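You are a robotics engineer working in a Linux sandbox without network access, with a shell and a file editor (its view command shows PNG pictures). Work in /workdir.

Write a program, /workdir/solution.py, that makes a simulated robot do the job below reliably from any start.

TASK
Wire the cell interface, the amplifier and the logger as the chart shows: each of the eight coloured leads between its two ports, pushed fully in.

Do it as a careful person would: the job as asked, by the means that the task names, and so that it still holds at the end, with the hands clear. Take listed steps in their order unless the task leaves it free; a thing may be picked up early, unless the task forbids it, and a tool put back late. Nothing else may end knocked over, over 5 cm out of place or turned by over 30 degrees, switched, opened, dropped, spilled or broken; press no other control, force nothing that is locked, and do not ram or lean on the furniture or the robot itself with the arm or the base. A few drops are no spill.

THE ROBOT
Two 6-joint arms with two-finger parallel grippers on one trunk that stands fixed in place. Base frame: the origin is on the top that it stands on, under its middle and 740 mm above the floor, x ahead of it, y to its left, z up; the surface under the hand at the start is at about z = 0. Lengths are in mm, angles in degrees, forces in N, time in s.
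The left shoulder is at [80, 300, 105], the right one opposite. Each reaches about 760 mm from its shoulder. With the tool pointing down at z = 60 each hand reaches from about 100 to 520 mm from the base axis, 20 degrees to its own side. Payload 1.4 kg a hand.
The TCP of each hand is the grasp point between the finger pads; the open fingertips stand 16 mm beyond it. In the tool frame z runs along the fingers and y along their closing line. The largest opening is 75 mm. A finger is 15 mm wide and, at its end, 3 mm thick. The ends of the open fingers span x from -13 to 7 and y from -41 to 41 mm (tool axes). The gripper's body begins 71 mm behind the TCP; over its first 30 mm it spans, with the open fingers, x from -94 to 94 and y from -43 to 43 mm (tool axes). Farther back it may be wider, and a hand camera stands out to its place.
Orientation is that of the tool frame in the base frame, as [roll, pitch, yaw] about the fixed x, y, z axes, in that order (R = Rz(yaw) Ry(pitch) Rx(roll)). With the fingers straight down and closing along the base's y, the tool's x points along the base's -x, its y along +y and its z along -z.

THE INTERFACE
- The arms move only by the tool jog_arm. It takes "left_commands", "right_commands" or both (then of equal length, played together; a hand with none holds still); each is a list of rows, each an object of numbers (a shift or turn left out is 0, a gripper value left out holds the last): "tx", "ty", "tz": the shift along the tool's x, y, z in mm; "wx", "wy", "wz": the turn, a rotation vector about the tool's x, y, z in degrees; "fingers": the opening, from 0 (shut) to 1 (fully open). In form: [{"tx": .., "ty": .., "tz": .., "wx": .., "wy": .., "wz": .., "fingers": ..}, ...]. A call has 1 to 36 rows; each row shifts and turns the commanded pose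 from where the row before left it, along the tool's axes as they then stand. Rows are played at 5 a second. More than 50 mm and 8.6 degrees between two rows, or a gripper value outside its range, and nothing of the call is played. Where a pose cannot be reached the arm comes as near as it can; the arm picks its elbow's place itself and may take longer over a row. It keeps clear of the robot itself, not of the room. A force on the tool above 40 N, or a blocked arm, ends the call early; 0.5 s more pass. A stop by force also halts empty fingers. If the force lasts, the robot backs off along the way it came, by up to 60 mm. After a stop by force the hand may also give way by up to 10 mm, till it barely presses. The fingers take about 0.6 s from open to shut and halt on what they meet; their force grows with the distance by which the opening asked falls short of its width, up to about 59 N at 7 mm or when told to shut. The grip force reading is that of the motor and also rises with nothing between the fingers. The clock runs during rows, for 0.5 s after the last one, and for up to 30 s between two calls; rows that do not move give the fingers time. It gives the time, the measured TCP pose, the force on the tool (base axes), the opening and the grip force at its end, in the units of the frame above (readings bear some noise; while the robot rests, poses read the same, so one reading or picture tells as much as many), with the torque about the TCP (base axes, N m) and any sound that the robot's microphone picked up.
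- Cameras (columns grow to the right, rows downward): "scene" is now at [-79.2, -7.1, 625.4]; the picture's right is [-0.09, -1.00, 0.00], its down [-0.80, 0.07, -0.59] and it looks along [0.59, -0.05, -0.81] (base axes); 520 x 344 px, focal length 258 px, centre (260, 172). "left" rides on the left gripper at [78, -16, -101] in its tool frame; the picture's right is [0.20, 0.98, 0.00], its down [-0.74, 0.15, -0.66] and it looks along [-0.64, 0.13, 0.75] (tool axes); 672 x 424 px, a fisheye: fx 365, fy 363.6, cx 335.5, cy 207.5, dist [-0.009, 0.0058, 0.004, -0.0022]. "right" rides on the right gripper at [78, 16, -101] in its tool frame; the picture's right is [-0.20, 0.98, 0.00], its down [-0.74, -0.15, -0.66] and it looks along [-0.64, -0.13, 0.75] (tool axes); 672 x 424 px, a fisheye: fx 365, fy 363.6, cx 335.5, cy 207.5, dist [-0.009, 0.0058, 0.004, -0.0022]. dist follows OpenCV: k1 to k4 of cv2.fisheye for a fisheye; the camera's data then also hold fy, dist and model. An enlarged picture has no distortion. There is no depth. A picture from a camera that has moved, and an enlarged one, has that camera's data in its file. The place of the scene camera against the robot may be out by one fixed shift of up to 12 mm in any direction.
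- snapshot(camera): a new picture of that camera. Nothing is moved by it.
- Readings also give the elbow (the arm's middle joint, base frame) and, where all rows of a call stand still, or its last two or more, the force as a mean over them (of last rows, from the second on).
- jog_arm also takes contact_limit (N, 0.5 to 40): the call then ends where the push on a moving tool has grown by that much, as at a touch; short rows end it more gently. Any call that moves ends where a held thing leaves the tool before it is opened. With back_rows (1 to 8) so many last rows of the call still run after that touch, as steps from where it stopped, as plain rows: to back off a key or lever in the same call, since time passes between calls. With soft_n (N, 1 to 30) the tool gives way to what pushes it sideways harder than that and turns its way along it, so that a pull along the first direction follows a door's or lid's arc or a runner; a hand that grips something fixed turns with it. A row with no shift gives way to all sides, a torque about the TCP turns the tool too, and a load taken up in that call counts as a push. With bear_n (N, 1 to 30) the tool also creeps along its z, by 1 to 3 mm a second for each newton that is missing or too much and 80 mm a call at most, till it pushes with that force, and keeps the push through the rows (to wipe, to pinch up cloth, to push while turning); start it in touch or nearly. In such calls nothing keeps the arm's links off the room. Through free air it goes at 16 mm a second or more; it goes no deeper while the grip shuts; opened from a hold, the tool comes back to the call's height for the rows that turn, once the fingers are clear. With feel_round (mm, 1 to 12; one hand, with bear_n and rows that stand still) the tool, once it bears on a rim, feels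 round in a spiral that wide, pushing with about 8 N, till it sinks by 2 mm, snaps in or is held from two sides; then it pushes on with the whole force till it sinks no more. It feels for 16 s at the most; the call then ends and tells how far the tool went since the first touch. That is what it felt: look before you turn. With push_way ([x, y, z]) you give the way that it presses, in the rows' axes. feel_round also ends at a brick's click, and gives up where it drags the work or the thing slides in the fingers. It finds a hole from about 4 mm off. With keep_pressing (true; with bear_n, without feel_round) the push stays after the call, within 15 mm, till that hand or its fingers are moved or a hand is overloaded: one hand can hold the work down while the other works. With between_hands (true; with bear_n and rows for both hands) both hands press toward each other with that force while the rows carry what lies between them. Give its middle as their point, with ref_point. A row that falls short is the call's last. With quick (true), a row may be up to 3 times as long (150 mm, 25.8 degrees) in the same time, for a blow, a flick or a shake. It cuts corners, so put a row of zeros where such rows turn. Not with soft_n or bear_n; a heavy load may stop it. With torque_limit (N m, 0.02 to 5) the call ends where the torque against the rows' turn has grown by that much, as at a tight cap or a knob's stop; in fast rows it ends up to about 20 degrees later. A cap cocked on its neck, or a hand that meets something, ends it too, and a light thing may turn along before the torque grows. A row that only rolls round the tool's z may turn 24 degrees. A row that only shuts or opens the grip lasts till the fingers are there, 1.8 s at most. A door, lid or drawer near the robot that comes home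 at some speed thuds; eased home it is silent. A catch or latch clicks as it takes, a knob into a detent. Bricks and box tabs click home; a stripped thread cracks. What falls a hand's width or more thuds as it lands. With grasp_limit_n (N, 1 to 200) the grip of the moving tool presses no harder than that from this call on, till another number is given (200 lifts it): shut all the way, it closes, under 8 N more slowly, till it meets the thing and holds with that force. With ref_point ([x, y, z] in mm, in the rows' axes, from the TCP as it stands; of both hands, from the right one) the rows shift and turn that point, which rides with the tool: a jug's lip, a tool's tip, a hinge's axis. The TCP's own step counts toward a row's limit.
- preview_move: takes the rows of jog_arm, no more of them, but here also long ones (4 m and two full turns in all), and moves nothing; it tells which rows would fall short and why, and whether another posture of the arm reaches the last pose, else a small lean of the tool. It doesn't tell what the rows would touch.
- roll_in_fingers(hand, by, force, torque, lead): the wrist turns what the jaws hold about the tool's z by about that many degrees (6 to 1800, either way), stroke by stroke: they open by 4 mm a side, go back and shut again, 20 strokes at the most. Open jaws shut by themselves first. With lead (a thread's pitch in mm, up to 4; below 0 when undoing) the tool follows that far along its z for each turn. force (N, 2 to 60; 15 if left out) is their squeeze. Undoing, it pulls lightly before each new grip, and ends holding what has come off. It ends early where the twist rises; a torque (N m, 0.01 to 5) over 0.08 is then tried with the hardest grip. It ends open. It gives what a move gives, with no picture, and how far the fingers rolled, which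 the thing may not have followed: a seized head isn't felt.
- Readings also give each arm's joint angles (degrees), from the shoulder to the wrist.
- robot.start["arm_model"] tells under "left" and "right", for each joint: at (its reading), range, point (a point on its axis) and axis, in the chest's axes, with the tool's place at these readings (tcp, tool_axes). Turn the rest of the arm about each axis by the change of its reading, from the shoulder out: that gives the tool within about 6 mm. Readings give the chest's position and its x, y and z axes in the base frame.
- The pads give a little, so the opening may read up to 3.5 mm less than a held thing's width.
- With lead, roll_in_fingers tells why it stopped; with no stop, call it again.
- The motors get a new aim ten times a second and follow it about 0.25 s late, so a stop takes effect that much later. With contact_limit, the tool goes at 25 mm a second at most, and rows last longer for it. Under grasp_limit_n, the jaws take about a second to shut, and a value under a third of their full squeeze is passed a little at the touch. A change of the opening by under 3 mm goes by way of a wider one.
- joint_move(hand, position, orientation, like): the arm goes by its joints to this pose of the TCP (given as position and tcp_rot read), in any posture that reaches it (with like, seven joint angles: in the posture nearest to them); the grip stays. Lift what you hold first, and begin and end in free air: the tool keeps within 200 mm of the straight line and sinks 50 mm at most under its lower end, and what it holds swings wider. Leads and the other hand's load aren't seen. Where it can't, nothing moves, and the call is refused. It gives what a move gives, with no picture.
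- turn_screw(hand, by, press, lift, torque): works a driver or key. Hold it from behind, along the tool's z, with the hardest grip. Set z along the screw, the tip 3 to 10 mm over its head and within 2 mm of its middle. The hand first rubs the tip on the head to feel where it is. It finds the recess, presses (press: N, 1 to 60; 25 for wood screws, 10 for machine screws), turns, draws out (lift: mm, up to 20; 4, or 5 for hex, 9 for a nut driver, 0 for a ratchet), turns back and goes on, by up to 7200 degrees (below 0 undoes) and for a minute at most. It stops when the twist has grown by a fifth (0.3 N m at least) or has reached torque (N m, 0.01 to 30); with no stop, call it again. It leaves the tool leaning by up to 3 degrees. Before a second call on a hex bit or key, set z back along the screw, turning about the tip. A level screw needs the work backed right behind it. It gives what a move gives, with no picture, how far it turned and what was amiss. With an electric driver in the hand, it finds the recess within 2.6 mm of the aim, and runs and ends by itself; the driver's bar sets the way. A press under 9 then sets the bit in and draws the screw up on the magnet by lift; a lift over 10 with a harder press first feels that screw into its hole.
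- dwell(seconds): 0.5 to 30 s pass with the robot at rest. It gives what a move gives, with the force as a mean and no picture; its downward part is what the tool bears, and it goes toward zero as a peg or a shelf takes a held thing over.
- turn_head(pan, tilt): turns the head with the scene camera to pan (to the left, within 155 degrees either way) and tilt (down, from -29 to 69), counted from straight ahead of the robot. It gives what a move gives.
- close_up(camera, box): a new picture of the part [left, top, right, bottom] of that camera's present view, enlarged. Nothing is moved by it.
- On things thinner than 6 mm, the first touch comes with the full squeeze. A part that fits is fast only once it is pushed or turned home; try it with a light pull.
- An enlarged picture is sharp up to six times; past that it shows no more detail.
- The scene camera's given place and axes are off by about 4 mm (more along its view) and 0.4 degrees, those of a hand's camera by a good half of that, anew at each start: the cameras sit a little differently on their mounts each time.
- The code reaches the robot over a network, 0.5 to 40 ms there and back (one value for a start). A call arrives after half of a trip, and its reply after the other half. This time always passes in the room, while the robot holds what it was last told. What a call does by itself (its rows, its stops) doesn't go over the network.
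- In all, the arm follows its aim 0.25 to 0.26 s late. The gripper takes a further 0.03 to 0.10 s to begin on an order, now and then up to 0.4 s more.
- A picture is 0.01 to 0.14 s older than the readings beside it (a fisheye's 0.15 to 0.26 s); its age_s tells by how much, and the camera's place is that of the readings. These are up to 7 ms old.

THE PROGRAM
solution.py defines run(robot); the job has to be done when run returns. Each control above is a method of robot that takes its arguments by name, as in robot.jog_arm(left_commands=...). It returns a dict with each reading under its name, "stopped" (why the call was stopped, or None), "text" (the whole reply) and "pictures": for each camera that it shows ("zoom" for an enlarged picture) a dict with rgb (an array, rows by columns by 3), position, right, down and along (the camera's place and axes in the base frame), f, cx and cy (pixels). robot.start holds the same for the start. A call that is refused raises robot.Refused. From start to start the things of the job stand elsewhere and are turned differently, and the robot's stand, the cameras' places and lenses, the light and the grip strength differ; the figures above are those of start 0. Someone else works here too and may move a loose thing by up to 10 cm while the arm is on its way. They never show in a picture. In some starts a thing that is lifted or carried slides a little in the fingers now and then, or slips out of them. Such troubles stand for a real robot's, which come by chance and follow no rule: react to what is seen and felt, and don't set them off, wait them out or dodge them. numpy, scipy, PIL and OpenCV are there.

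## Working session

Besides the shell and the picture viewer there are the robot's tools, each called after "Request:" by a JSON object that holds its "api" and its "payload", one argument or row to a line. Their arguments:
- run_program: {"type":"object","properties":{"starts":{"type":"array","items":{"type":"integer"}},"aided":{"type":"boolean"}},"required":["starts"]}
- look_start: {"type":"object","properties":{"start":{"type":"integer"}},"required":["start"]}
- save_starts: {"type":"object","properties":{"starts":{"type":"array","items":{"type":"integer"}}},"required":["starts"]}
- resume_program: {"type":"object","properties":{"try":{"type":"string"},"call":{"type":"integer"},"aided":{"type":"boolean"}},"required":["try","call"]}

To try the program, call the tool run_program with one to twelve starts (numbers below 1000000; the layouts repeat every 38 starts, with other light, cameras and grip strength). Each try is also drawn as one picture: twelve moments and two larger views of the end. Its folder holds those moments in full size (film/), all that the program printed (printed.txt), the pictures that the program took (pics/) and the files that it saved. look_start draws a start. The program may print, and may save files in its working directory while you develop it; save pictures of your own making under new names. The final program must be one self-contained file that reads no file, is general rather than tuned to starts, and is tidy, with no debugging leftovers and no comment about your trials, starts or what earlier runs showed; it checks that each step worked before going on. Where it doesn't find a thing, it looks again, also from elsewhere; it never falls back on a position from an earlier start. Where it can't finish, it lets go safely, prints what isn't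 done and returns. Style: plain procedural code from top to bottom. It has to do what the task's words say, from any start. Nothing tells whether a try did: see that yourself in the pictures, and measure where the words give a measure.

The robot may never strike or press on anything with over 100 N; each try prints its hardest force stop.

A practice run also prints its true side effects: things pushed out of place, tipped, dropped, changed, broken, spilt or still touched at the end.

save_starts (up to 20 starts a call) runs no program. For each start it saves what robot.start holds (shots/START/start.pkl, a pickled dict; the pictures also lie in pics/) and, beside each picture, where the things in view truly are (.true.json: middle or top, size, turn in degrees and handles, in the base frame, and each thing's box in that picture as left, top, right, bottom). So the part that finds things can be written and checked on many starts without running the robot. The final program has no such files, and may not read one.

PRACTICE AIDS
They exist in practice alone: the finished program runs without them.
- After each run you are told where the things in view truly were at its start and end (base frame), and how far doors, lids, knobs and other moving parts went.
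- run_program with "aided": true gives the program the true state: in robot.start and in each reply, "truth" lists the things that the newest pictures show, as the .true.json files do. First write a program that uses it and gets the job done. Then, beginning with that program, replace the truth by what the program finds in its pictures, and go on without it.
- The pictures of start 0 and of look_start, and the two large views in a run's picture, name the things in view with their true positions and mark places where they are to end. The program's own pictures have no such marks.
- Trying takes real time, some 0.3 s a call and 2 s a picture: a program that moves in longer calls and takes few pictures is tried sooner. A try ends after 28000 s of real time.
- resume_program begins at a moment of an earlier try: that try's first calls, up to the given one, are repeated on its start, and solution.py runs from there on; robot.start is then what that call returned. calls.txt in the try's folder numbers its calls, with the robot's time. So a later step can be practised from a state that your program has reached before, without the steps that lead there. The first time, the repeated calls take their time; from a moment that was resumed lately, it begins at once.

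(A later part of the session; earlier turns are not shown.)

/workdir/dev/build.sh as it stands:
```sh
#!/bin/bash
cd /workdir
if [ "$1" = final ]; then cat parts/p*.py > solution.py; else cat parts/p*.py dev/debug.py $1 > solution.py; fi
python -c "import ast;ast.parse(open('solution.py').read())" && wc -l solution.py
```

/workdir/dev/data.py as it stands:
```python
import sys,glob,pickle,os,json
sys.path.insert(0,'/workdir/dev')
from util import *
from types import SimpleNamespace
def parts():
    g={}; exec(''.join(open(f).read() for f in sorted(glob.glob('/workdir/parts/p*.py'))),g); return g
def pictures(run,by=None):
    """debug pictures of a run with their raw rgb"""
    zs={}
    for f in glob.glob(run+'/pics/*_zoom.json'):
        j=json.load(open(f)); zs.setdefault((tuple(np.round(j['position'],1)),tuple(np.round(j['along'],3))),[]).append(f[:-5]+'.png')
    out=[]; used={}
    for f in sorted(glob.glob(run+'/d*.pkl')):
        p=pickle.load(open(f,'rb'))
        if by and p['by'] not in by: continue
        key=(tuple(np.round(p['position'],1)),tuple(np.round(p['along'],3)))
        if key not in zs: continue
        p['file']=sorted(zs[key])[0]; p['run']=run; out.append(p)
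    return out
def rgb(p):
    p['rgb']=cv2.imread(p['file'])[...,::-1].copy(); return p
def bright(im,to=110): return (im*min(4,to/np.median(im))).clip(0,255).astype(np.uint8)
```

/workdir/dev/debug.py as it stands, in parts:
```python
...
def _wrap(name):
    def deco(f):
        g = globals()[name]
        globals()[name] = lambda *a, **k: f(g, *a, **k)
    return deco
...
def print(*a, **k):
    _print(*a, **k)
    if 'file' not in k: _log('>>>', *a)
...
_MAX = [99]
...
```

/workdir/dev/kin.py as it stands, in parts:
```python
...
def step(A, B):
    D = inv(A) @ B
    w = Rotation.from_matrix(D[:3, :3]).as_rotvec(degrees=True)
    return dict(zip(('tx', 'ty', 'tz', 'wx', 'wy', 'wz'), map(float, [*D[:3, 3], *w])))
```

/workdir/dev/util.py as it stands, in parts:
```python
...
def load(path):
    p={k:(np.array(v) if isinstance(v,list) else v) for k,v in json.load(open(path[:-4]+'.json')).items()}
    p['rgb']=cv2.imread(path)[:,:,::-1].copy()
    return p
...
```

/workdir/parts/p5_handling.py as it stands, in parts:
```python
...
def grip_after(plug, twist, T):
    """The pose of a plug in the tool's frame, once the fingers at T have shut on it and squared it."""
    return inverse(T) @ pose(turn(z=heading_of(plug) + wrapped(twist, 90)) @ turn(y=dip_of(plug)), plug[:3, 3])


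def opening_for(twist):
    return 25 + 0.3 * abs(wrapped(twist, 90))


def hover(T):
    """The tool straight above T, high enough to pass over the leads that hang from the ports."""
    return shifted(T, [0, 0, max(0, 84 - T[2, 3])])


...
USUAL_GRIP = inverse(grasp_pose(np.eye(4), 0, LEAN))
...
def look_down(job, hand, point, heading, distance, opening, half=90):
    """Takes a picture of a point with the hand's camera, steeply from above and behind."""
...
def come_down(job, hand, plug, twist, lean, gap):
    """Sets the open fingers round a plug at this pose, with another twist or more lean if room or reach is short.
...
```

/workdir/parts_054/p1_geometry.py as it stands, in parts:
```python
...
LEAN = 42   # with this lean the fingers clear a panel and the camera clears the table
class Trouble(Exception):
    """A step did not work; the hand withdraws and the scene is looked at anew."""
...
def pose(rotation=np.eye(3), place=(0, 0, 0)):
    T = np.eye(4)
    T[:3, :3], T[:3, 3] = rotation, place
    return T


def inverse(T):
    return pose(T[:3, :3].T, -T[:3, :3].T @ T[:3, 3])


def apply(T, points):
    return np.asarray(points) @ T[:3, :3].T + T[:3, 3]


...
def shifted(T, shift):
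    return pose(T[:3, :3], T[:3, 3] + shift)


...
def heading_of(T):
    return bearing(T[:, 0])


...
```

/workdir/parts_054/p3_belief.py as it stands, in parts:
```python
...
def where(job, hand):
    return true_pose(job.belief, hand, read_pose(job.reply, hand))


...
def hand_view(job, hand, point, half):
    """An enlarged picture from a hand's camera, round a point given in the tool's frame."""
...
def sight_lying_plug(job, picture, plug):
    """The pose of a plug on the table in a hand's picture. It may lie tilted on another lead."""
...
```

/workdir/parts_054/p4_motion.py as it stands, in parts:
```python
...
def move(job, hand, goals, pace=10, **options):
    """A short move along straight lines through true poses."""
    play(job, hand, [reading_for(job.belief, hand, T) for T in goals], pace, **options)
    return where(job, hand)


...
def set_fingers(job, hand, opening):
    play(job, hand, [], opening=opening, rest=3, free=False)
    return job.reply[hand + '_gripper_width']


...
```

```bash
cd /workdir && cat > tmp/beside3.py <<'E'
import pickle,numpy as np,cv2
res=pickle.load(open('tmp/beside.pkl','rb'))
X,Y=np.mgrid[-30:31,-30:31]
rows=[]
for r in res:
    for i,s in enumerate(r):
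        for c in ('black','white'):
            if c==s['colour'] or c in s['hang']: continue
            m=s['masks'][c]&(cv2.dilate(np.uint8(s['maps'][c]),np.ones((31,31)))>0)
            z=m&(abs(X)<=8)&(abs(Y)<=15)
            if z.sum()>=12:
                moved=None
                if i+1<len(r):
                    a,b=s['mid'][c],r[i+1]['mid'][c]
                    moved=999 if b[0] is None or a[0] is None else round(np.linalg.norm(a[0]-b[0]))
                rows.append((-z.sum(),np.median(abs(Y[z])),s['run'][5:],s['step'],s['colour'],c,s['kind'],s['twist'],s['shut'],moved,[t.split(': ')[-1][:30] for t in s['trouble']]))
rows.sort(key=lambda r:r[0])
for r in rows: print(*r)
E
python tmp/beside3.py; cat tmp/exp_draw.py; cat dev/sub.py
```

```text
-70 12.0 051_start111 5 blue black port 0 12.9 6 []
-70 12.0 054_start122 7 white black port 0 12.6 29 []
-65 13.0 045_start41 7 purple black port 0 12.9 5 []
-64 12.0 054_start149 6 blue black port 0 12.9 138 []
-60 12.0 051_start106 6 red black port 0 12.7 2 []
-58 13.0 044_start31 7 orange black port 0 12.8 9 []
-53 12.0 054_start149 5 blue black port 0 12.9 37 ['the plug is not seen well in t']
-52 13.0 051_start132 2 blue black port 12 13.0 325 []
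-50 12.5 045_start94 2 blue black port 12 12.8 4 []
-48 13.0 041_start56 2 blue black port 0 12.9 13 []
-47 13.0 036_start18 2 blue black port 0 13.0 6 []
-41 12.0 054_start170 11 blue black port 12 13.1 388 []
-38 13.0 044_start56 2 blue black port 12 13.1 6 []
-37 13.0 043_start56 2 blue black port 12 12.8 2 []
-37 13.0 053_start107 8 blue black port 0 12.8 2 []
-35 12.0 045_start68 6 orange black port 0 24.6 3 ['something is under the fingers']
-34 14.0 053_start65 7 green white port 0 12.8 47 []
-30 11.0 041_start64 7 orange black port 0 12.7 3 []
-26 14.0 045_start73 5 blue black port 0 24.7 1 ['there is no room for the hand']
-26 14.5 045_start73 7 blue black MOVE 0 12.7 27 []
-25 14.0 045_start73 6 blue black port 24 31.7 2 ['there is no room for the hand']
-23 13.0 045_start68 9 orange black port 24 12.8 12 []
-23 14.0 052_start151 14 red white port -12 12.8 30 []
-22 2.0 052_start55 16 yellow black port 0 12.7 425 []
-17 15.0 051_start113 5 red white port -12 12.9 37 []
-17 13.0 053_start107 13 green black port 0 13.0 34 []
-15 9.0 054_start149 12 white black port 0 12.9 13 []
-14 10.0 045_start48 3 orange black port 0 12.7 12 []
_MAX[0] = 9
for _name in ('plugging_steps', 'moving_steps'):
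    @_wrap(_name)
    def _(g, job, case):
        return () if case.anchor is not None and job.moves[case.colour] == 0 and job.failures[case.colour] < 2 else g(job, case)
def sub(f,a,b):
    f='/workdir/parts/'+{'1':'p1_geometry','2':'p2_edges','3':'p3_belief','4':'p4_motion','5':'p5_handling','6':'p6_plan'}[str(f)]+'.py' if len(str(f))==1 else f
    s=open(f).read(); assert s.count(a)==1,(f,s.count(a),a); open(f,'w').write(s.replace(a,b))

def between(f,a,b,new):
    import glob
    f=glob.glob('/workdir/parts/p%s_*.py'%f)[0]; s=open(f).read(); i=s.index(a); j=s.index(b,i) if b else len(s); open(f,'w').write(s[:i]+new+s[j:])
```

```bash
cd /workdir && cat > tmp/exp_pinch.py <<'E'
_MAX[0] = 1
@_wrap('turns_of')
def _(g, job, table):
    return {'blue': 0}
@_wrap('best_grasp')
def _(g, job, case, hand, plug, grasps):
    return g(job, case, hand, plug, [(12, LEAN)])
@_wrap('do_step')
def _(g, job, step):
    hand = step.hand
    kind = int(abs(job.robot.start['left_position'][2]) * 10 + abs(job.robot.start['right_position'][0]) * 10) % 3
    gap = 3.2 if kind == 0 else 6.2
    picture = look_down(job, hand, step.thing.pose[:3, 3], heading_of(step.thing.pose) + 12, 170, opening_for(12))
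    plug = sight_lying_plug(job, picture, step.thing)
    twist, short = come_down(job, hand, plug, 12, LEAN, gap)
    T = where(job, hand)
    w1 = set_fingers(job, hand, 15.5) if kind == 0 else 0
    f1 = job.reply[hand + '_finger_force']
    w2 = set_fingers(job, hand, 0)
    job.grip[hand] = grip_after(plug, twist, T)
    move(job, hand, [hover(where(job, hand))], 14, rest=0)
    move(job, hand, [shifted(where(job, hand), [-30, 30, 60])], 14, rest=3)
    hand_view(job, hand, USUAL_GRIP[:3, 3], 120)
    print('EXP kind', kind, 'gap', gap, 'short %.1f' % short, 'w', w1, f1, w2)
    raise Trouble('enough')
E
dev/build.sh tmp/exp_pinch.py
```

```text
2005 solution.py
```

Request:
{"api": "run_program", "payload": {
  "starts": [208,246,284,322,360,398,436,474,512,550,588,626],
  "aided": true
}}

```text
start 208: the program ran to its end; ended at 74 s after 52 calls; force stops 0; side effects: sc blue b is still touched; sc black lead is still touched; picture: runs/055_start208/film.png
truly, at the start (base frame, mm): yellow lead middle [137.0, 27.0, 3.0]; yellow plug middle [153.0, 209.0, 7.0], turned -81.0 degrees; yellow plug middle [120.0, -154.0, 7.0], turned -117.0 degrees; purple lead middle [251.0, 93.0, 3.0]; purple plug middle [253.0, 276.0, 7.0], turned -77.0 degrees; purple plug middle [248.0, -89.0, 7.0], turned -112.0 degrees; white lead middle [192.0, 4.0, 3.0]; white plug middle [191.0, 187.0, 7.0], turned -69.0 degrees; white plug middle [191.0, -178.0, 7.0], turned -105.0 degrees; red lead middle [374.0, 84.0, 3.0]; red plug middle [426.0, 259.0, 7.0], turned -62.0 degrees; red plug middle [368.0, -102.0, 7.0], turned -141.0 degrees; green lead middle [233.0, -405.0, 3.0]; green plug middle [231.0, -222.0, 7.0], turned -68.0 degrees; green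 plug middle [232.0, -587.0, 7.0], turned -105.0 degrees; black lead middle [336.0, -474.0, 3.0]
truly, at the end (base frame, mm): yellow lead middle [137.0, 27.0, 3.0]; yellow plug middle [153.0, 209.0, 7.0], turned -81.0 degrees; yellow plug middle [120.0, -154.0, 7.0], turned -117.0 degrees; purple lead middle [251.0, 93.0, 3.0]; purple plug middle [253.0, 276.0, 7.0], turned -77.0 degrees; purple plug middle [248.0, -89.0, 7.0], turned -112.0 degrees; white lead middle [192.0, 4.0, 3.0]; white plug middle [191.0, 187.0, 7.0], turned -69.0 degrees; white plug middle [191.0, -178.0, 7.0], turned -105.0 degrees; red lead middle [374.0, 84.0, 3.0]; red plug middle [426.0, 259.0, 7.0], turned -62.0 degrees; red plug middle [368.0, -102.0, 7.0], turned -141.0 degrees; green lead middle [233.0, -405.0, 3.0]; green plug middle [231.0, -222.0, 7.0], turned -68.0 degrees; green plug middle [232.0, -587.0, 7.0], turned -105.0 degrees; black lead middle [307.0, -469.0, 60.0]
EXP kind 0 gap 3.2 short 0.1 w 16.6 3.0 13.0
stopped: enough
not done, or not seen to be fully in: red, orange, yellow, green, blue, purple, white, black

start 246: the program ran to its end; ended at 81 s after 54 calls; force stops 0; side effects: sc blue b is still touched; picture: runs/055_start246/film.png
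truly, at the start (base frame, mm): yellow lead middle [137.0, 27.0, 3.0]; yellow plug middle [153.0, 209.0, 7.0], turned -81.0 degrees; yellow plug middle [120.0, -154.0, 7.0], turned -117.0 degrees; purple lead middle [251.0, 93.0, 3.0]; purple plug middle [253.0, 276.0, 7.0], turned -77.0 degrees; purple plug middle [248.0, -89.0, 7.0], turned -112.0 degrees; white lead middle [192.0, 4.0, 3.0]; white plug middle [191.0, 187.0, 7.0], turned -69.0 degrees; white plug middle [191.0, -178.0, 7.0], turned -105.0 degrees; red lead middle [374.0, 84.0, 3.0]; red plug middle [426.0, 259.0, 7.0], turned -62.0 degrees; red plug middle [368.0, -102.0, 7.0], turned -141.0 degrees; green lead middle [233.0, -405.0, 3.0]; green plug middle [231.0, -222.0, 7.0], turned -68.0 degrees; green plug middle [232.0, -587.0, 7.0], turned -105.0 degrees; black lead middle [336.0, -474.0, 3.0]
truly, at the end (base frame, mm): yellow lead middle [137.0, 27.0, 3.0]; yellow plug middle [153.0, 209.0, 7.0], turned -81.0 degrees; yellow plug middle [120.0, -154.0, 7.0], turned -117.0 degrees; purple lead middle [251.0, 93.0, 3.0]; purple plug middle [253.0, 276.0, 7.0], turned -77.0 degrees; purple plug middle [248.0, -89.0, 7.0], turned -112.0 degrees; white lead middle [192.0, 4.0, 3.0]; white plug middle [191.0, 187.0, 7.0], turned -69.0 degrees; white plug middle [191.0, -178.0, 7.0], turned -105.0 degrees; red lead middle [374.0, 84.0, 3.0]; red plug middle [426.0, 259.0, 7.0], turned -62.0 degrees; red plug middle [368.0, -102.0, 7.0], turned -141.0 degrees; green lead middle [233.0, -405.0, 3.0]; green plug middle [231.0, -222.0, 7.0], turned -68.0 degrees; green plug middle [232.0, -587.0, 7.0], turned -105.0 degrees; black lead middle [335.0, -474.0, 3.0]
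EXP kind 0 gap 3.2 short 1.0 w 16.0 0.2 12.9
stopped: enough
not done, or not seen to be fully in: red, orange, yellow, green, blue, purple, white, black

start 284: the program ran to its end; ended at 76 s after 52 calls; force stops 0; side effects: sc blue b is still touched; sc black lead is still touched; picture: runs/055_start284/film.png
truly, at the start (base frame, mm): yellow lead middle [137.0, 27.0, 3.0]; yellow plug middle [153.0, 209.0, 7.0], turned -81.0 degrees; yellow plug middle [120.0, -154.0, 7.0], turned -117.0 degrees; purple lead middle [251.0, 93.0, 3.0]; purple plug middle [253.0, 276.0, 7.0], turned -77.0 degrees; purple plug middle [248.0, -89.0, 7.0], turned -112.0 degrees; white lead middle [192.0, 4.0, 3.0]; white plug middle [191.0, 187.0, 7.0], turned -69.0 degrees; white plug middle [191.0, -178.0, 7.0], turned -105.0 degrees; red lead middle [374.0, 84.0, 3.0]; red plug middle [426.0, 259.0, 7.0], turned -62.0 degrees; red plug middle [368.0, -102.0, 7.0], turned -141.0 degrees; green lead middle [233.0, -405.0, 3.0]; green plug middle [231.0, -222.0, 7.0], turned -68.0 degrees; green plug middle [232.0, -587.0, 7.0], turned -105.0 degrees; black lead middle [336.0, -474.0, 3.0]
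truly, at the end (base frame, mm): yellow lead middle [137.0, 27.0, 3.0]; yellow plug middle [153.0, 209.0, 7.0], turned -81.0 degrees; yellow plug middle [120.0, -154.0, 7.0], turned -117.0 degrees; purple lead middle [251.0, 93.0, 3.0]; purple plug middle [253.0, 276.0, 7.0], turned -77.0 degrees; purple plug middle [248.0, -89.0, 7.0], turned -112.0 degrees; white lead middle [192.0, 4.0, 3.0]; white plug middle [191.0, 187.0, 7.0], turned -69.0 degrees; white plug middle [191.0, -178.0, 7.0], turned -105.0 degrees; red lead middle [374.0, 84.0, 3.0]; red plug middle [426.0, 259.0, 7.0], turned -62.0 degrees; red plug middle [368.0, -102.0, 7.0], turned -141.0 degrees; green lead middle [233.0, -405.0, 3.0]; green plug middle [231.0, -222.0, 7.0], turned -68.0 degrees; green plug middle [232.0, -587.0, 7.0], turned -105.0 degrees; black lead middle [309.0, -469.0, 60.0]
EXP kind 0 gap 3.2 short 0.6 w 16.5 2.1 13.0
stopped: enough
not done, or not seen to be fully in: red, orange, yellow, green, blue, purple, white, black

start 322: the program ran to its end; ended at 72 s after 51 calls; force stops 1, the hardest at 40 N; side effects: none; picture: runs/055_start322/film.png
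truly, at the start (base frame, mm): yellow lead middle [137.0, 27.0, 3.0]; yellow plug middle [153.0, 209.0, 7.0], turned -81.0 degrees; yellow plug middle [120.0, -154.0, 7.0], turned -117.0 degrees; purple lead middle [251.0, 93.0, 3.0]; purple plug middle [253.0, 276.0, 7.0], turned -77.0 degrees; purple plug middle [248.0, -89.0, 7.0], turned -112.0 degrees; white lead middle [192.0, 4.0, 3.0]; white plug middle [191.0, 187.0, 7.0], turned -69.0 degrees; white plug middle [191.0, -178.0, 7.0], turned -105.0 degrees; red lead middle [374.0, 84.0, 3.0]; red plug middle [426.0, 259.0, 7.0], turned -62.0 degrees; red plug middle [368.0, -102.0, 7.0], turned -141.0 degrees; green lead middle [233.0, -405.0, 3.0]; green plug middle [231.0, -222.0, 7.0], turned -68.0 degrees; green plug middle [232.0, -587.0, 7.0], turned -105.0 degrees; black lead middle [336.0, -474.0, 3.0]
truly, at the end (base frame, mm): yellow lead middle [137.0, 27.0, 3.0]; yellow plug middle [153.0, 209.0, 7.0], turned -81.0 degrees; yellow plug middle [120.0, -154.0, 7.0], turned -117.0 degrees; purple lead middle [251.0, 93.0, 3.0]; purple plug middle [253.0, 276.0, 7.0], turned -77.0 degrees; purple plug middle [248.0, -89.0, 7.0], turned -112.0 degrees; white lead middle [192.0, 4.0, 3.0]; white plug middle [191.0, 187.0, 7.0], turned -69.0 degrees; white plug middle [191.0, -178.0, 7.0], turned -105.0 degrees; red lead middle [374.0, 84.0, 3.0]; red plug middle [426.0, 259.0, 7.0], turned -62.0 degrees; red plug middle [368.0, -102.0, 7.0], turned -141.0 degrees; green lead middle [233.0, -405.0, 3.0]; green plug middle [231.0, -222.0, 7.0], turned -68.0 degrees; green plug middle [232.0, -587.0, 7.0], turned -105.0 degrees; black lead middle [336.0, -475.0, 3.0]
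stopped: the right arm was stopped: stopped in row 1 (right hand): the force on the tool passed its limit at 40 N (the readings are from after the stop); the commanded pose is now the measured one
not done, or not seen to be fully in: red, orange, yellow, green, blue, purple, white, black

start 360: the program ran to its end; ended at 73 s after 54 calls; force stops 0; side effects: sc blue b is still touched; picture: runs/055_start360/film.png
truly, at the start (base frame, mm): yellow lead middle [137.0, 27.0, 3.0]; yellow plug middle [153.0, 209.0, 7.0], turned -81.0 degrees; yellow plug middle [120.0, -154.0, 7.0], turned -117.0 degrees; purple lead middle [251.0, 93.0, 3.0]; purple plug middle [253.0, 276.0, 7.0], turned -77.0 degrees; purple plug middle [248.0, -89.0, 7.0], turned -112.0 degrees; white lead middle [192.0, 4.0, 3.0]; white plug middle [191.0, 187.0, 7.0], turned -69.0 degrees; white plug middle [191.0, -178.0, 7.0], turned -105.0 degrees; red lead middle [374.0, 84.0, 3.0]; red plug middle [426.0, 259.0, 7.0], turned -62.0 degrees; red plug middle [368.0, -102.0, 7.0], turned -141.0 degrees; green lead middle [233.0, -405.0, 3.0]; green plug middle [231.0, -222.0, 7.0], turned -68.0 degrees; green plug middle [232.0, -587.0, 7.0], turned -105.0 degrees; black lead middle [336.0, -474.0, 3.0]
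truly, at the end (base frame, mm): yellow lead middle [137.0, 27.0, 3.0]; yellow plug middle [153.0, 209.0, 7.0], turned -81.0 degrees; yellow plug middle [120.0, -154.0, 7.0], turned -117.0 degrees; purple lead middle [251.0, 93.0, 3.0]; purple plug middle [253.0, 276.0, 7.0], turned -77.0 degrees; purple plug middle [248.0, -89.0, 7.0], turned -112.0 degrees; white lead middle [192.0, 4.0, 3.0]; white plug middle [191.0, 187.0, 7.0], turned -69.0 degrees; white plug middle [191.0, -178.0, 7.0], turned -105.0 degrees; red lead middle [374.0, 84.0, 3.0]; red plug middle [426.0, 259.0, 7.0], turned -62.0 degrees; red plug middle [368.0, -102.0, 7.0], turned -141.0 degrees; green lead middle [233.0, -405.0, 3.0]; green plug middle [231.0, -222.0, 7.0], turned -68.0 degrees; green plug middle [232.0, -587.0, 7.0], turned -105.0 degrees; black lead middle [330.0, -471.0, 3.0]
EXP kind 0 gap 3.2 short 0.6 w 16.5 3.6 12.8
stopped: enough
not done, or not seen to be fully in: red, orange, yellow, green, blue, purple, white, black

start 398: the program ran to its end; ended at 72 s after 51 calls; force stops 0; side effects: sc blue b is still touched; picture: runs/055_start398/film.png
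truly, at the start (base frame, mm): yellow lead middle [137.0, 27.0, 3.0]; yellow plug middle [153.0, 209.0, 7.0], turned -81.0 degrees; yellow plug middle [120.0, -154.0, 7.0], turned -117.0 degrees; purple lead middle [251.0, 93.0, 3.0]; purple plug middle [253.0, 276.0, 7.0], turned -77.0 degrees; purple plug middle [248.0, -89.0, 7.0], turned -112.0 degrees; white lead middle [192.0, 4.0, 3.0]; white plug middle [191.0, 187.0, 7.0], turned -69.0 degrees; white plug middle [191.0, -178.0, 7.0], turned -105.0 degrees; red lead middle [374.0, 84.0, 3.0]; red plug middle [426.0, 259.0, 7.0], turned -62.0 degrees; red plug middle [368.0, -102.0, 7.0], turned -141.0 degrees; green lead middle [233.0, -405.0, 3.0]; green plug middle [231.0, -222.0, 7.0], turned -68.0 degrees; green plug middle [232.0, -587.0, 7.0], turned -105.0 degrees; black lead middle [336.0, -474.0, 3.0]
truly, at the end (base frame, mm): yellow lead middle [137.0, 27.0, 3.0]; yellow plug middle [153.0, 209.0, 7.0], turned -81.0 degrees; yellow plug middle [120.0, -154.0, 7.0], turned -117.0 degrees; purple lead middle [251.0, 93.0, 3.0]; purple plug middle [253.0, 276.0, 7.0], turned -77.0 degrees; purple plug middle [248.0, -89.0, 7.0], turned -112.0 degrees; white lead middle [192.0, 4.0, 3.0]; white plug middle [191.0, 187.0, 7.0], turned -69.0 degrees; white plug middle [191.0, -178.0, 7.0], turned -105.0 degrees; red lead middle [374.0, 84.0, 3.0]; red plug middle [426.0, 259.0, 7.0], turned -62.0 degrees; red plug middle [368.0, -102.0, 7.0], turned -141.0 degrees; green lead middle [233.0, -405.0, 3.0]; green plug middle [231.0, -222.0, 7.0], turned -68.0 degrees; green plug middle [232.0, -587.0, 7.0], turned -105.0 degrees; black lead middle [335.0, -474.0, 3.0]
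EXP kind 2 gap 6.2 short 0.4 w 0 0.0 12.8
stopped: enough
not done, or not seen to be fully in: red, orange, yellow, green, blue, purple, white, black

start 436: the program ran to its end; ended at 75 s after 52 calls; force stops 0; side effects: sc blue b is still touched; sc black lead is still touched; picture: runs/055_start436/film.png
truly, at the start (base frame, mm): yellow lead middle [137.0, 27.0, 3.0]; yellow plug middle [153.0, 209.0, 7.0], turned -81.0 degrees; yellow plug middle [120.0, -154.0, 7.0], turned -117.0 degrees; purple lead middle [251.0, 93.0, 3.0]; purple plug middle [253.0, 276.0, 7.0], turned -77.0 degrees; purple plug middle [248.0, -89.0, 7.0], turned -112.0 degrees; white lead middle [192.0, 4.0, 3.0]; white plug middle [191.0, 187.0, 7.0], turned -69.0 degrees; white plug middle [191.0, -178.0, 7.0], turned -105.0 degrees; red lead middle [374.0, 84.0, 3.0]; red plug middle [426.0, 259.0, 7.0], turned -62.0 degrees; red plug middle [368.0, -102.0, 7.0], turned -141.0 degrees; green lead middle [233.0, -405.0, 3.0]; green plug middle [231.0, -222.0, 7.0], turned -68.0 degrees; green plug middle [232.0, -587.0, 7.0], turned -105.0 degrees; black lead middle [336.0, -474.0, 3.0]
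truly, at the end (base frame, mm): yellow lead middle [137.0, 27.0, 3.0]; yellow plug middle [153.0, 209.0, 7.0], turned -81.0 degrees; yellow plug middle [120.0, -154.0, 7.0], turned -117.0 degrees; purple lead middle [251.0, 93.0, 3.0]; purple plug middle [253.0, 276.0, 7.0], turned -77.0 degrees; purple plug middle [248.0, -89.0, 7.0], turned -112.0 degrees; white lead middle [192.0, 4.0, 3.0]; white plug middle [191.0, 187.0, 7.0], turned -69.0 degrees; white plug middle [191.0, -178.0, 7.0], turned -105.0 degrees; red lead middle [374.0, 84.0, 3.0]; red plug middle [426.0, 259.0, 7.0], turned -62.0 degrees; red plug middle [368.0, -102.0, 7.0], turned -141.0 degrees; green lead middle [233.0, -405.0, 3.0]; green plug middle [231.0, -222.0, 7.0], turned -68.0 degrees; green plug middle [232.0, -587.0, 7.0], turned -105.0 degrees; black lead middle [306.0, -470.0, 54.0]
EXP kind 0 gap 3.2 short -0.1 w 16.5 2.8 13.2
stopped: enough
not done, or not seen to be fully in: red, orange, yellow, green, blue, purple, white, black

start 474: the program ran to its end; ended at 75 s after 51 calls; force stops 0; side effects: sc blue b is still touched; picture: runs/055_start474/film.png
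truly, at the start (base frame, mm): yellow lead middle [137.0, 27.0, 3.0]; yellow plug middle [153.0, 209.0, 7.0], turned -81.0 degrees; yellow plug middle [120.0, -154.0, 7.0], turned -117.0 degrees; purple lead middle [251.0, 93.0, 3.0]; purple plug middle [253.0, 276.0, 7.0], turned -77.0 degrees; purple plug middle [248.0, -89.0, 7.0], turned -112.0 degrees; white lead middle [192.0, 4.0, 3.0]; white plug middle [191.0, 187.0, 7.0], turned -69.0 degrees; white plug middle [191.0, -178.0, 7.0], turned -105.0 degrees; red lead middle [374.0, 84.0, 3.0]; red plug middle [426.0, 259.0, 7.0], turned -62.0 degrees; red plug middle [368.0, -102.0, 7.0], turned -141.0 degrees; green lead middle [233.0, -405.0, 3.0]; green plug middle [231.0, -222.0, 7.0], turned -68.0 degrees; green plug middle [232.0, -587.0, 7.0], turned -105.0 degrees; black lead middle [336.0, -474.0, 3.0]
truly, at the end (base frame, mm): yellow lead middle [137.0, 27.0, 3.0]; yellow plug middle [153.0, 209.0, 7.0], turned -81.0 degrees; yellow plug middle [120.0, -154.0, 7.0], turned -117.0 degrees; purple lead middle [251.0, 93.0, 3.0]; purple plug middle [253.0, 276.0, 7.0], turned -77.0 degrees; purple plug middle [248.0, -89.0, 7.0], turned -112.0 degrees; white lead middle [192.0, 4.0, 3.0]; white plug middle [191.0, 187.0, 7.0], turned -69.0 degrees; white plug middle [191.0, -178.0, 7.0], turned -105.0 degrees; red lead middle [374.0, 84.0, 3.0]; red plug middle [426.0, 259.0, 7.0], turned -62.0 degrees; red plug middle [368.0, -102.0, 7.0], turned -141.0 degrees; green lead middle [233.0, -405.0, 3.0]; green plug middle [231.0, -222.0, 7.0], turned -68.0 degrees; green plug middle [232.0, -587.0, 7.0], turned -105.0 degrees; black lead middle [334.0, -474.0, 3.0]
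EXP kind 2 gap 6.2 short 0.5 w 0 0.1 12.6
stopped: enough
not done, or not seen to be fully in: red, orange, yellow, green, blue, purple, white, black

start 512: the program ran to its end; ended at 70 s after 49 calls; force stops 1, the hardest at 40 N; side effects: sc blue b is still touched; picture: runs/055_start512/film.png
truly, at the start (base frame, mm): yellow lead middle [137.0, 27.0, 3.0]; yellow plug middle [153.0, 209.0, 7.0], turned -81.0 degrees; yellow plug middle [120.0, -154.0, 7.0], turned -117.0 degrees; purple lead middle [251.0, 93.0, 3.0]; purple plug middle [253.0, 276.0, 7.0], turned -77.0 degrees; purple plug middle [248.0, -89.0, 7.0], turned -112.0 degrees; white lead middle [192.0, 4.0, 3.0]; white plug middle [191.0, 187.0, 7.0], turned -69.0 degrees; white plug middle [191.0, -178.0, 7.0], turned -105.0 degrees; red lead middle [374.0, 84.0, 3.0]; red plug middle [426.0, 259.0, 7.0], turned -62.0 degrees; red plug middle [368.0, -102.0, 7.0], turned -141.0 degrees; green lead middle [233.0, -405.0, 3.0]; green plug middle [231.0, -222.0, 7.0], turned -68.0 degrees; green plug middle [232.0, -587.0, 7.0], turned -105.0 degrees; black lead middle [336.0, -474.0, 3.0]
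truly, at the end (base frame, mm): yellow lead middle [137.0, 27.0, 3.0]; yellow plug middle [153.0, 209.0, 7.0], turned -81.0 degrees; yellow plug middle [120.0, -154.0, 7.0], turned -117.0 degrees; purple lead middle [251.0, 93.0, 3.0]; purple plug middle [253.0, 276.0, 7.0], turned -77.0 degrees; purple plug middle [248.0, -89.0, 7.0], turned -112.0 degrees; white lead middle [192.0, 4.0, 3.0]; white plug middle [191.0, 187.0, 7.0], turned -69.0 degrees; white plug middle [191.0, -178.0, 7.0], turned -105.0 degrees; red lead middle [374.0, 84.0, 3.0]; red plug middle [426.0, 259.0, 7.0], turned -62.0 degrees; red plug middle [368.0, -102.0, 7.0], turned -141.0 degrees; green lead middle [233.0, -405.0, 3.0]; green plug middle [231.0, -222.0, 7.0], turned -68.0 degrees; green plug middle [232.0, -587.0, 7.0], turned -105.0 degrees; black lead middle [327.0, -478.0, 3.0]
stopped: the right arm was stopped: stopped in row 1 (right hand): the force on the tool passed its limit at 40 N (the readings are from after the stop); the commanded pose is now the measured one
not done, or not seen to be fully in: red, orange, yellow, green, blue, purple, white, black

start 550: the program ran to its end; ended at 75 s after 52 calls; force stops 0; side effects: sc blue b is still touched; picture: runs/055_start550/film.png
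truly, at the start (base frame, mm): yellow lead middle [137.0, 27.0, 3.0]; yellow plug middle [153.0, 209.0, 7.0], turned -81.0 degrees; yellow plug middle [120.0, -154.0, 7.0], turned -117.0 degrees; purple lead middle [251.0, 93.0, 3.0]; purple plug middle [253.0, 276.0, 7.0], turned -77.0 degrees; purple plug middle [248.0, -89.0, 7.0], turned -112.0 degrees; white lead middle [192.0, 4.0, 3.0]; white plug middle [191.0, 187.0, 7.0], turned -69.0 degrees; white plug middle [191.0, -178.0, 7.0], turned -105.0 degrees; red lead middle [374.0, 84.0, 3.0]; red plug middle [426.0, 259.0, 7.0], turned -62.0 degrees; red plug middle [368.0, -102.0, 7.0], turned -141.0 degrees; green lead middle [233.0, -405.0, 3.0]; green plug middle [231.0, -222.0, 7.0], turned -68.0 degrees; green plug middle [232.0, -587.0, 7.0], turned -105.0 degrees; black lead middle [336.0, -474.0, 3.0]
truly, at the end (base frame, mm): yellow lead middle [137.0, 27.0, 3.0]; yellow plug middle [153.0, 209.0, 7.0], turned -81.0 degrees; yellow plug middle [120.0, -154.0, 7.0], turned -117.0 degrees; purple lead middle [251.0, 93.0, 3.0]; purple plug middle [253.0, 276.0, 7.0], turned -77.0 degrees; purple plug middle [248.0, -89.0, 7.0], turned -112.0 degrees; white lead middle [192.0, 4.0, 3.0]; white plug middle [191.0, 187.0, 7.0], turned -69.0 degrees; white plug middle [191.0, -178.0, 7.0], turned -105.0 degrees; red lead middle [374.0, 84.0, 3.0]; red plug middle [426.0, 259.0, 7.0], turned -62.0 degrees; red plug middle [368.0, -102.0, 7.0], turned -141.0 degrees; green lead middle [233.0, -405.0, 3.0]; green plug middle [231.0, -222.0, 7.0], turned -68.0 degrees; green plug middle [232.0, -587.0, 7.0], turned -105.0 degrees; black lead middle [332.0, -474.0, 3.0]
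EXP kind 0 gap 3.2 short 0.6 w 16.3 2.7 12.9
stopped: enough
not done, or not seen to be fully in: red, orange, yellow, green, blue, purple, white, black

start 588: the program ran to its end; ended at 73 s after 51 calls; force stops 0; side effects: sc blue b is still touched; picture: runs/055_start588/film.png
truly, at the start (base frame, mm): yellow lead middle [137.0, 27.0, 3.0]; yellow plug middle [153.0, 209.0, 7.0], turned -81.0 degrees; yellow plug middle [120.0, -154.0, 7.0], turned -117.0 degrees; purple lead middle [251.0, 93.0, 3.0]; purple plug middle [253.0, 276.0, 7.0], turned -77.0 degrees; purple plug middle [248.0, -89.0, 7.0], turned -112.0 degrees; white lead middle [192.0, 4.0, 3.0]; white plug middle [191.0, 187.0, 7.0], turned -69.0 degrees; white plug middle [191.0, -178.0, 7.0], turned -105.0 degrees; red lead middle [374.0, 84.0, 3.0]; red plug middle [426.0, 259.0, 7.0], turned -62.0 degrees; red plug middle [368.0, -102.0, 7.0], turned -141.0 degrees; green lead middle [233.0, -405.0, 3.0]; green plug middle [231.0, -222.0, 7.0], turned -68.0 degrees; green plug middle [232.0, -587.0, 7.0], turned -105.0 degrees; black lead middle [336.0, -474.0, 3.0]
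truly, at the end (base frame, mm): yellow lead middle [137.0, 27.0, 3.0]; yellow plug middle [153.0, 209.0, 7.0], turned -81.0 degrees; yellow plug middle [120.0, -154.0, 7.0], turned -117.0 degrees; purple lead middle [251.0, 93.0, 3.0]; purple plug middle [253.0, 276.0, 7.0], turned -77.0 degrees; purple plug middle [248.0, -89.0, 7.0], turned -112.0 degrees; white lead middle [192.0, 4.0, 3.0]; white plug middle [191.0, 187.0, 7.0], turned -69.0 degrees; white plug middle [191.0, -178.0, 7.0], turned -105.0 degrees; red lead middle [374.0, 84.0, 3.0]; red plug middle [426.0, 259.0, 7.0], turned -62.0 degrees; red plug middle [368.0, -102.0, 7.0], turned -141.0 degrees; green lead middle [233.0, -405.0, 3.0]; green plug middle [231.0, -222.0, 7.0], turned -68.0 degrees; green plug middle [232.0, -587.0, 7.0], turned -105.0 degrees; black lead middle [335.0, -474.0, 3.0]
EXP kind 2 gap 6.2 short 1.6 w 0 0.1 12.8
stopped: enough
not done, or not seen to be fully in: red, orange, yellow, green, blue, purple, white, black

start 626: the program ran to its end; ended at 76 s after 53 calls; force stops 0; side effects: sc blue b is still touched; picture: runs/055_start626/film.png
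truly, at the start (base frame, mm): yellow lead middle [137.0, 27.0, 3.0]; yellow plug middle [153.0, 209.0, 7.0], turned -81.0 degrees; yellow plug middle [120.0, -154.0, 7.0], turned -117.0 degrees; purple lead middle [251.0, 93.0, 3.0]; purple plug middle [253.0, 276.0, 7.0], turned -77.0 degrees; purple plug middle [248.0, -89.0, 7.0], turned -112.0 degrees; white lead middle [192.0, 4.0, 3.0]; white plug middle [191.0, 187.0, 7.0], turned -69.0 degrees; white plug middle [191.0, -178.0, 7.0], turned -105.0 degrees; red lead middle [374.0, 84.0, 3.0]; red plug middle [426.0, 259.0, 7.0], turned -62.0 degrees; red plug middle [368.0, -102.0, 7.0], turned -141.0 degrees; green lead middle [233.0, -405.0, 3.0]; green plug middle [231.0, -222.0, 7.0], turned -68.0 degrees; green plug middle [232.0, -587.0, 7.0], turned -105.0 degrees; black lead middle [336.0, -474.0, 3.0]
truly, at the end (base frame, mm): yellow lead middle [137.0, 27.0, 3.0]; yellow plug middle [153.0, 209.0, 7.0], turned -81.0 degrees; yellow plug middle [120.0, -154.0, 7.0], turned -117.0 degrees; purple lead middle [251.0, 93.0, 3.0]; purple plug middle [253.0, 276.0, 7.0], turned -77.0 degrees; purple plug middle [248.0, -89.0, 7.0], turned -112.0 degrees; white lead middle [192.0, 4.0, 3.0]; white plug middle [191.0, 187.0, 7.0], turned -69.0 degrees; white plug middle [191.0, -178.0, 7.0], turned -105.0 degrees; red lead middle [374.0, 84.0, 3.0]; red plug middle [426.0, 259.0, 7.0], turned -62.0 degrees; red plug middle [368.0, -102.0, 7.0], turned -141.0 degrees; green lead middle [233.0, -405.0, 3.0]; green plug middle [231.0, -222.0, 7.0], turned -68.0 degrees; green plug middle [232.0, -587.0, 7.0], turned -105.0 degrees; black lead middle [334.0, -474.0, 3.0]
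EXP kind 1 gap 6.2 short 1.0 w 0 0.1 12.7
stopped: enough
not done, or not seen to be fully in: red, orange, yellow, green, blue, purple, white, black
```

```bash
cd /workdir && for s in 322 512; do tail -n 6 runs/055_start$s/log.txt | cut -c1-200; tail -n 6 runs/055_start$s/calls.txt | cut -c1-330; python - <<E
import json,glob
print(sorted(glob.glob('runs/055_start$s/*'))[-12:])
E
done
```

```text
[42 t50]    -> s2 blue [ 348. -582.] -90 right grasp 12 42 cost 59 port (1, 5) land 264 -507 -69 cpu 3.0
[44 t62]   lying off [ 2.2  1.7  2.2 -0.3 -0.9 -1.7] score 0.61
[51 t71] STOP stopped in row 1 (right hand): the force on the tool passed its limit at 40 N (the readings are from after the
[51 t72] >>> stopped: the right arm was stopped: stopped in row 1 (right hand): the force on the tool passed its limit at 40 N (the readings are from after the stop); the commanded pose is now the mea
[51 t72] >>> not done, or not seen to be fully in: red, orange, yellow, green, blue, purple, white, black
[51 t72] end; real 121 s, cpu 17 s boxes [ 363.4  138.     4.1  395.3  -88.7   -0.3  393.8 -375.    -0.1]
46 66.5 s jog_arm
47 67.3 s joint_move
48 68.5 s dwell
49 69.8 s jog_arm
50 71.2 s jog_arm
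51 71.9 s jog_arm
['runs/055_start322/d0011.pkl', 'runs/055_start322/d0011_s02__.jpg', 'runs/055_start322/film', 'runs/055_start322/film.png', 'runs/055_start322/log.txt', 'runs/055_start322/pics', 'runs/055_start322/printed.txt', 'runs/055_start322/solution.py', 'runs/055_start322/view01.jpg', 'runs/055_start322/view01.pkl', 'runs/055_start322/view02.jpg', 'runs/055_start322/view02.pkl']
[40 t50]    -> s2 blue [ 348. -583.] -90 right grasp 12 42 cost 59 port (1, 5) land 264 -507 -69 cpu 2.2
[42 t61]   lying off [ 3.5 -0.3  2.2  0.2 -1.2 -1.9] score 0.66
[49 t69] STOP stopped in row 1 (right hand): the force on the tool passed its limit at 40 N (the readings are from after the
[49 t70] >>> stopped: the right arm was stopped: stopped in row 1 (right hand): the force on the tool passed its limit at 40 N (the readings are from after the stop); the commanded pose is now the mea
[49 t70] >>> not done, or not seen to be fully in: red, orange, yellow, green, blue, purple, white, black
[49 t70] end; real 112 s, cpu 16 s boxes [ 363.7  137.3    4.   395.8  -89.6   -0.4  394.4 -376.3   -0.1]
44 64.5 s jog_arm
45 65.2 s joint_move
46 66.4 s dwell
47 67.8 s jog_arm
48 69.1 s jog_arm
49 70.0 s jog_arm
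['runs/055_start512/d0011.pkl', 'runs/055_start512/d0011_s02__.jpg', 'runs/055_start512/film', 'runs/055_start512/film.png', 'runs/055_start512/log.txt', 'runs/055_start512/pics', 'runs/055_start512/printed.txt', 'runs/055_start512/solution.py', 'runs/055_start512/view01.jpg', 'runs/055_start512/view01.pkl', 'runs/055_start512/view02.jpg', 'runs/055_start512/view02.pkl']
```

Request:
{"api": "save_starts", "payload": {
  "starts": [322,512]
}}

```text
shots/322: start.pkl, pics/000_scene.true.json, pics/000_right.true.json, pics/000_left.true.json
shots/512: start.pkl, pics/000_scene.true.json, pics/000_right.true.json, pics/000_left.true.json
```

```bash
cd /workdir && python - <<'E'
import pickle
for s in (322,512):
    st=pickle.load(open('shots/%d/start.pkl'%s,'rb'))
    print(s,int(abs(st['left_position'][2]) * 10 + abs(st['right_position'][0]) * 10) % 3)
E
for s in 208 246 398 626; do echo $s; tail -n 9 runs/055_start$s/calls.txt | tr '\n' ';'; echo; done; grep -l "passed its limit" runs/0[3-5]*/log.txt
```

```text
322 0
512 0
208
44 64.4 s jog_arm;45 65.2 s joint_move;46 66.4 s dwell;47 67.8 s jog_arm;48 69.1 s jog_arm;49 70.4 s jog_arm;50 72.0 s jog_arm;51 74.3 s jog_arm;52 74.4 s close_up;
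246
46 66.3 s jog_arm;47 67.0 s joint_move;48 68.2 s dwell;49 69.5 s jog_arm;50 75.5 s jog_arm;51 76.8 s jog_arm;52 78.3 s jog_arm;53 80.6 s jog_arm;54 80.6 s close_up;
398
43 62.5 s jog_arm;44 63.7 s jog_arm;45 64.4 s joint_move;46 65.6 s dwell;47 66.9 s jog_arm;48 68.2 s jog_arm;49 69.8 s jog_arm;50 72.1 s jog_arm;51 72.1 s close_up;
626
45 66.2 s jog_arm;46 67.4 s jog_arm;47 68.2 s joint_move;48 69.4 s dwell;49 70.8 s jog_arm;50 72.1 s jog_arm;51 73.7 s jog_arm;52 76.0 s jog_arm;53 76.1 s close_up;
runs/041_start31/log.txt
runs/041_start35/log.txt
runs/050_start71/log.txt
runs/055_start322/log.txt
runs/055_start512/log.txt
```

```bash
cd /workdir && cat > tmp/gaps.py <<'E'
import sys,re; sys.path.insert(0,'/workdir/dev')
from dry import *
rows=[]
for run in sorted(r for r in glob.glob('runs/0*') if 41<=int(r[5:8])<=54):
    text=open(run+'/log.txt').read()
    for b in re.split(r'(?=\n\[\d+ t\d+\] == step)',text):
        m=re.search(r'-> s(\d+) (\w+) .* port',b)
        if not m: continue
        fs=sorted(glob.glob(run+'/d*_s%02d_sight_both.jpg'%int(m.group(1))))
        if len(fs)<2: continue
        p=pickle.load(open(fs[1].split('_s%02d_'%int(m.group(1)))[0]+'.pkl','rb'))
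        grip=p['args'][0][1][0]
        c=apply(inverse(grip),[7,0,16])
        own=b.split('seated (')[0]
        f=re.search(r'PRESS 11 (\d+) SNAP',own); d=re.search(r'depth ([\d.]+)',b)
        slips=[np.array(s.split(),float) for s in re.findall(r'slip \[([^\]]*)\]',own)]
        rows.append((c[2]+7,c[0],len(fs),int(f.group(1)) if f else np.nan,float(d.group(1)) if d else np.nan,'>>> '+m.group(2) in b,abs(slips[2][3]) if len(slips)>2 else np.nan,abs(slips[0][3])))
r=np.array(rows,float)
for lo,hi in ((-9,1.5),(1.5,2.5),(2.5,3.5),(3.5,4.5),(4.5,5.5),(5.5,6.5),(6.5,7.5),(7.5,20)):
    k=r[(r[:,0]>=lo)&(r[:,0]<hi)]
    if len(k): print(lo,hi,len(k),'sights %.2f'%k[:,2].mean(),'>5: %.2f'%(k[:,2]>5).mean(),'force %.1f'%np.nanmean(k[:,3]),'nosnap %.2f'%np.isnan(k[:,3]).mean(),'depth %.2f'%np.nanmean(k[:,4]),'trouble %.3f'%k[:,5].mean(),'pitch slip %.2f first %.2f'%(np.nanmean(k[:,6]),k[:,7].mean()))
E
python tmp/gaps.py
```

```text
Traceback (most recent call last):
  File "/workdir/tmp/gaps.py", line 5, in <module>
    text=open(run+'/log.txt').read()
         ~~~~^^^^^^^^^^^^^^^^
FileNotFoundError: [Errno 2] No such file or directory: 'runs/046_start43/log.txt'
```

```bash
cd /workdir && sed -i "s|    text=open(run+'/log.txt').read()|    if not os.path.exists(run+'/log.txt'): continue\n    text=open(run+'/log.txt').read()|" tmp/gaps.py && python tmp/gaps.py
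```

```text
-9 1.5 41 sights 3.76 >5: 0.05 force 12.5 nosnap 0.00 depth 13.25 trouble 0.000 pitch slip 0.42 first 1.08
1.5 2.5 221 sights 3.74 >5: 0.03 force 12.5 nosnap 0.01 depth 13.29 trouble 0.005 pitch slip 0.30 first 0.59
2.5 3.5 412 sights 3.66 >5: 0.03 force 12.7 nosnap 0.00 depth 13.29 trouble 0.007 pitch slip 0.28 first 0.57
3.5 4.5 349 sights 3.57 >5: 0.02 force 12.8 nosnap 0.01 depth 13.32 trouble 0.003 pitch slip 0.30 first 0.55
4.5 5.5 128 sights 3.59 >5: 0.02 force 12.9 nosnap 0.01 depth 13.31 trouble 0.008 pitch slip 0.31 first 0.66
5.5 6.5 36 sights 3.33 >5: 0.00 force 12.7 nosnap 0.00 depth 13.23 trouble 0.000 pitch slip 0.24 first 0.98
6.5 7.5 12 sights 4.67 >5: 0.17 force 12.5 nosnap 0.08 depth 12.93 trouble 0.000 pitch slip 1.00 first 1.81
7.5 20 5 sights 3.40 >5: 0.00 force 14.8 nosnap 0.00 depth 13.17 trouble 0.000 pitch slip 0.10 first 2.68
```

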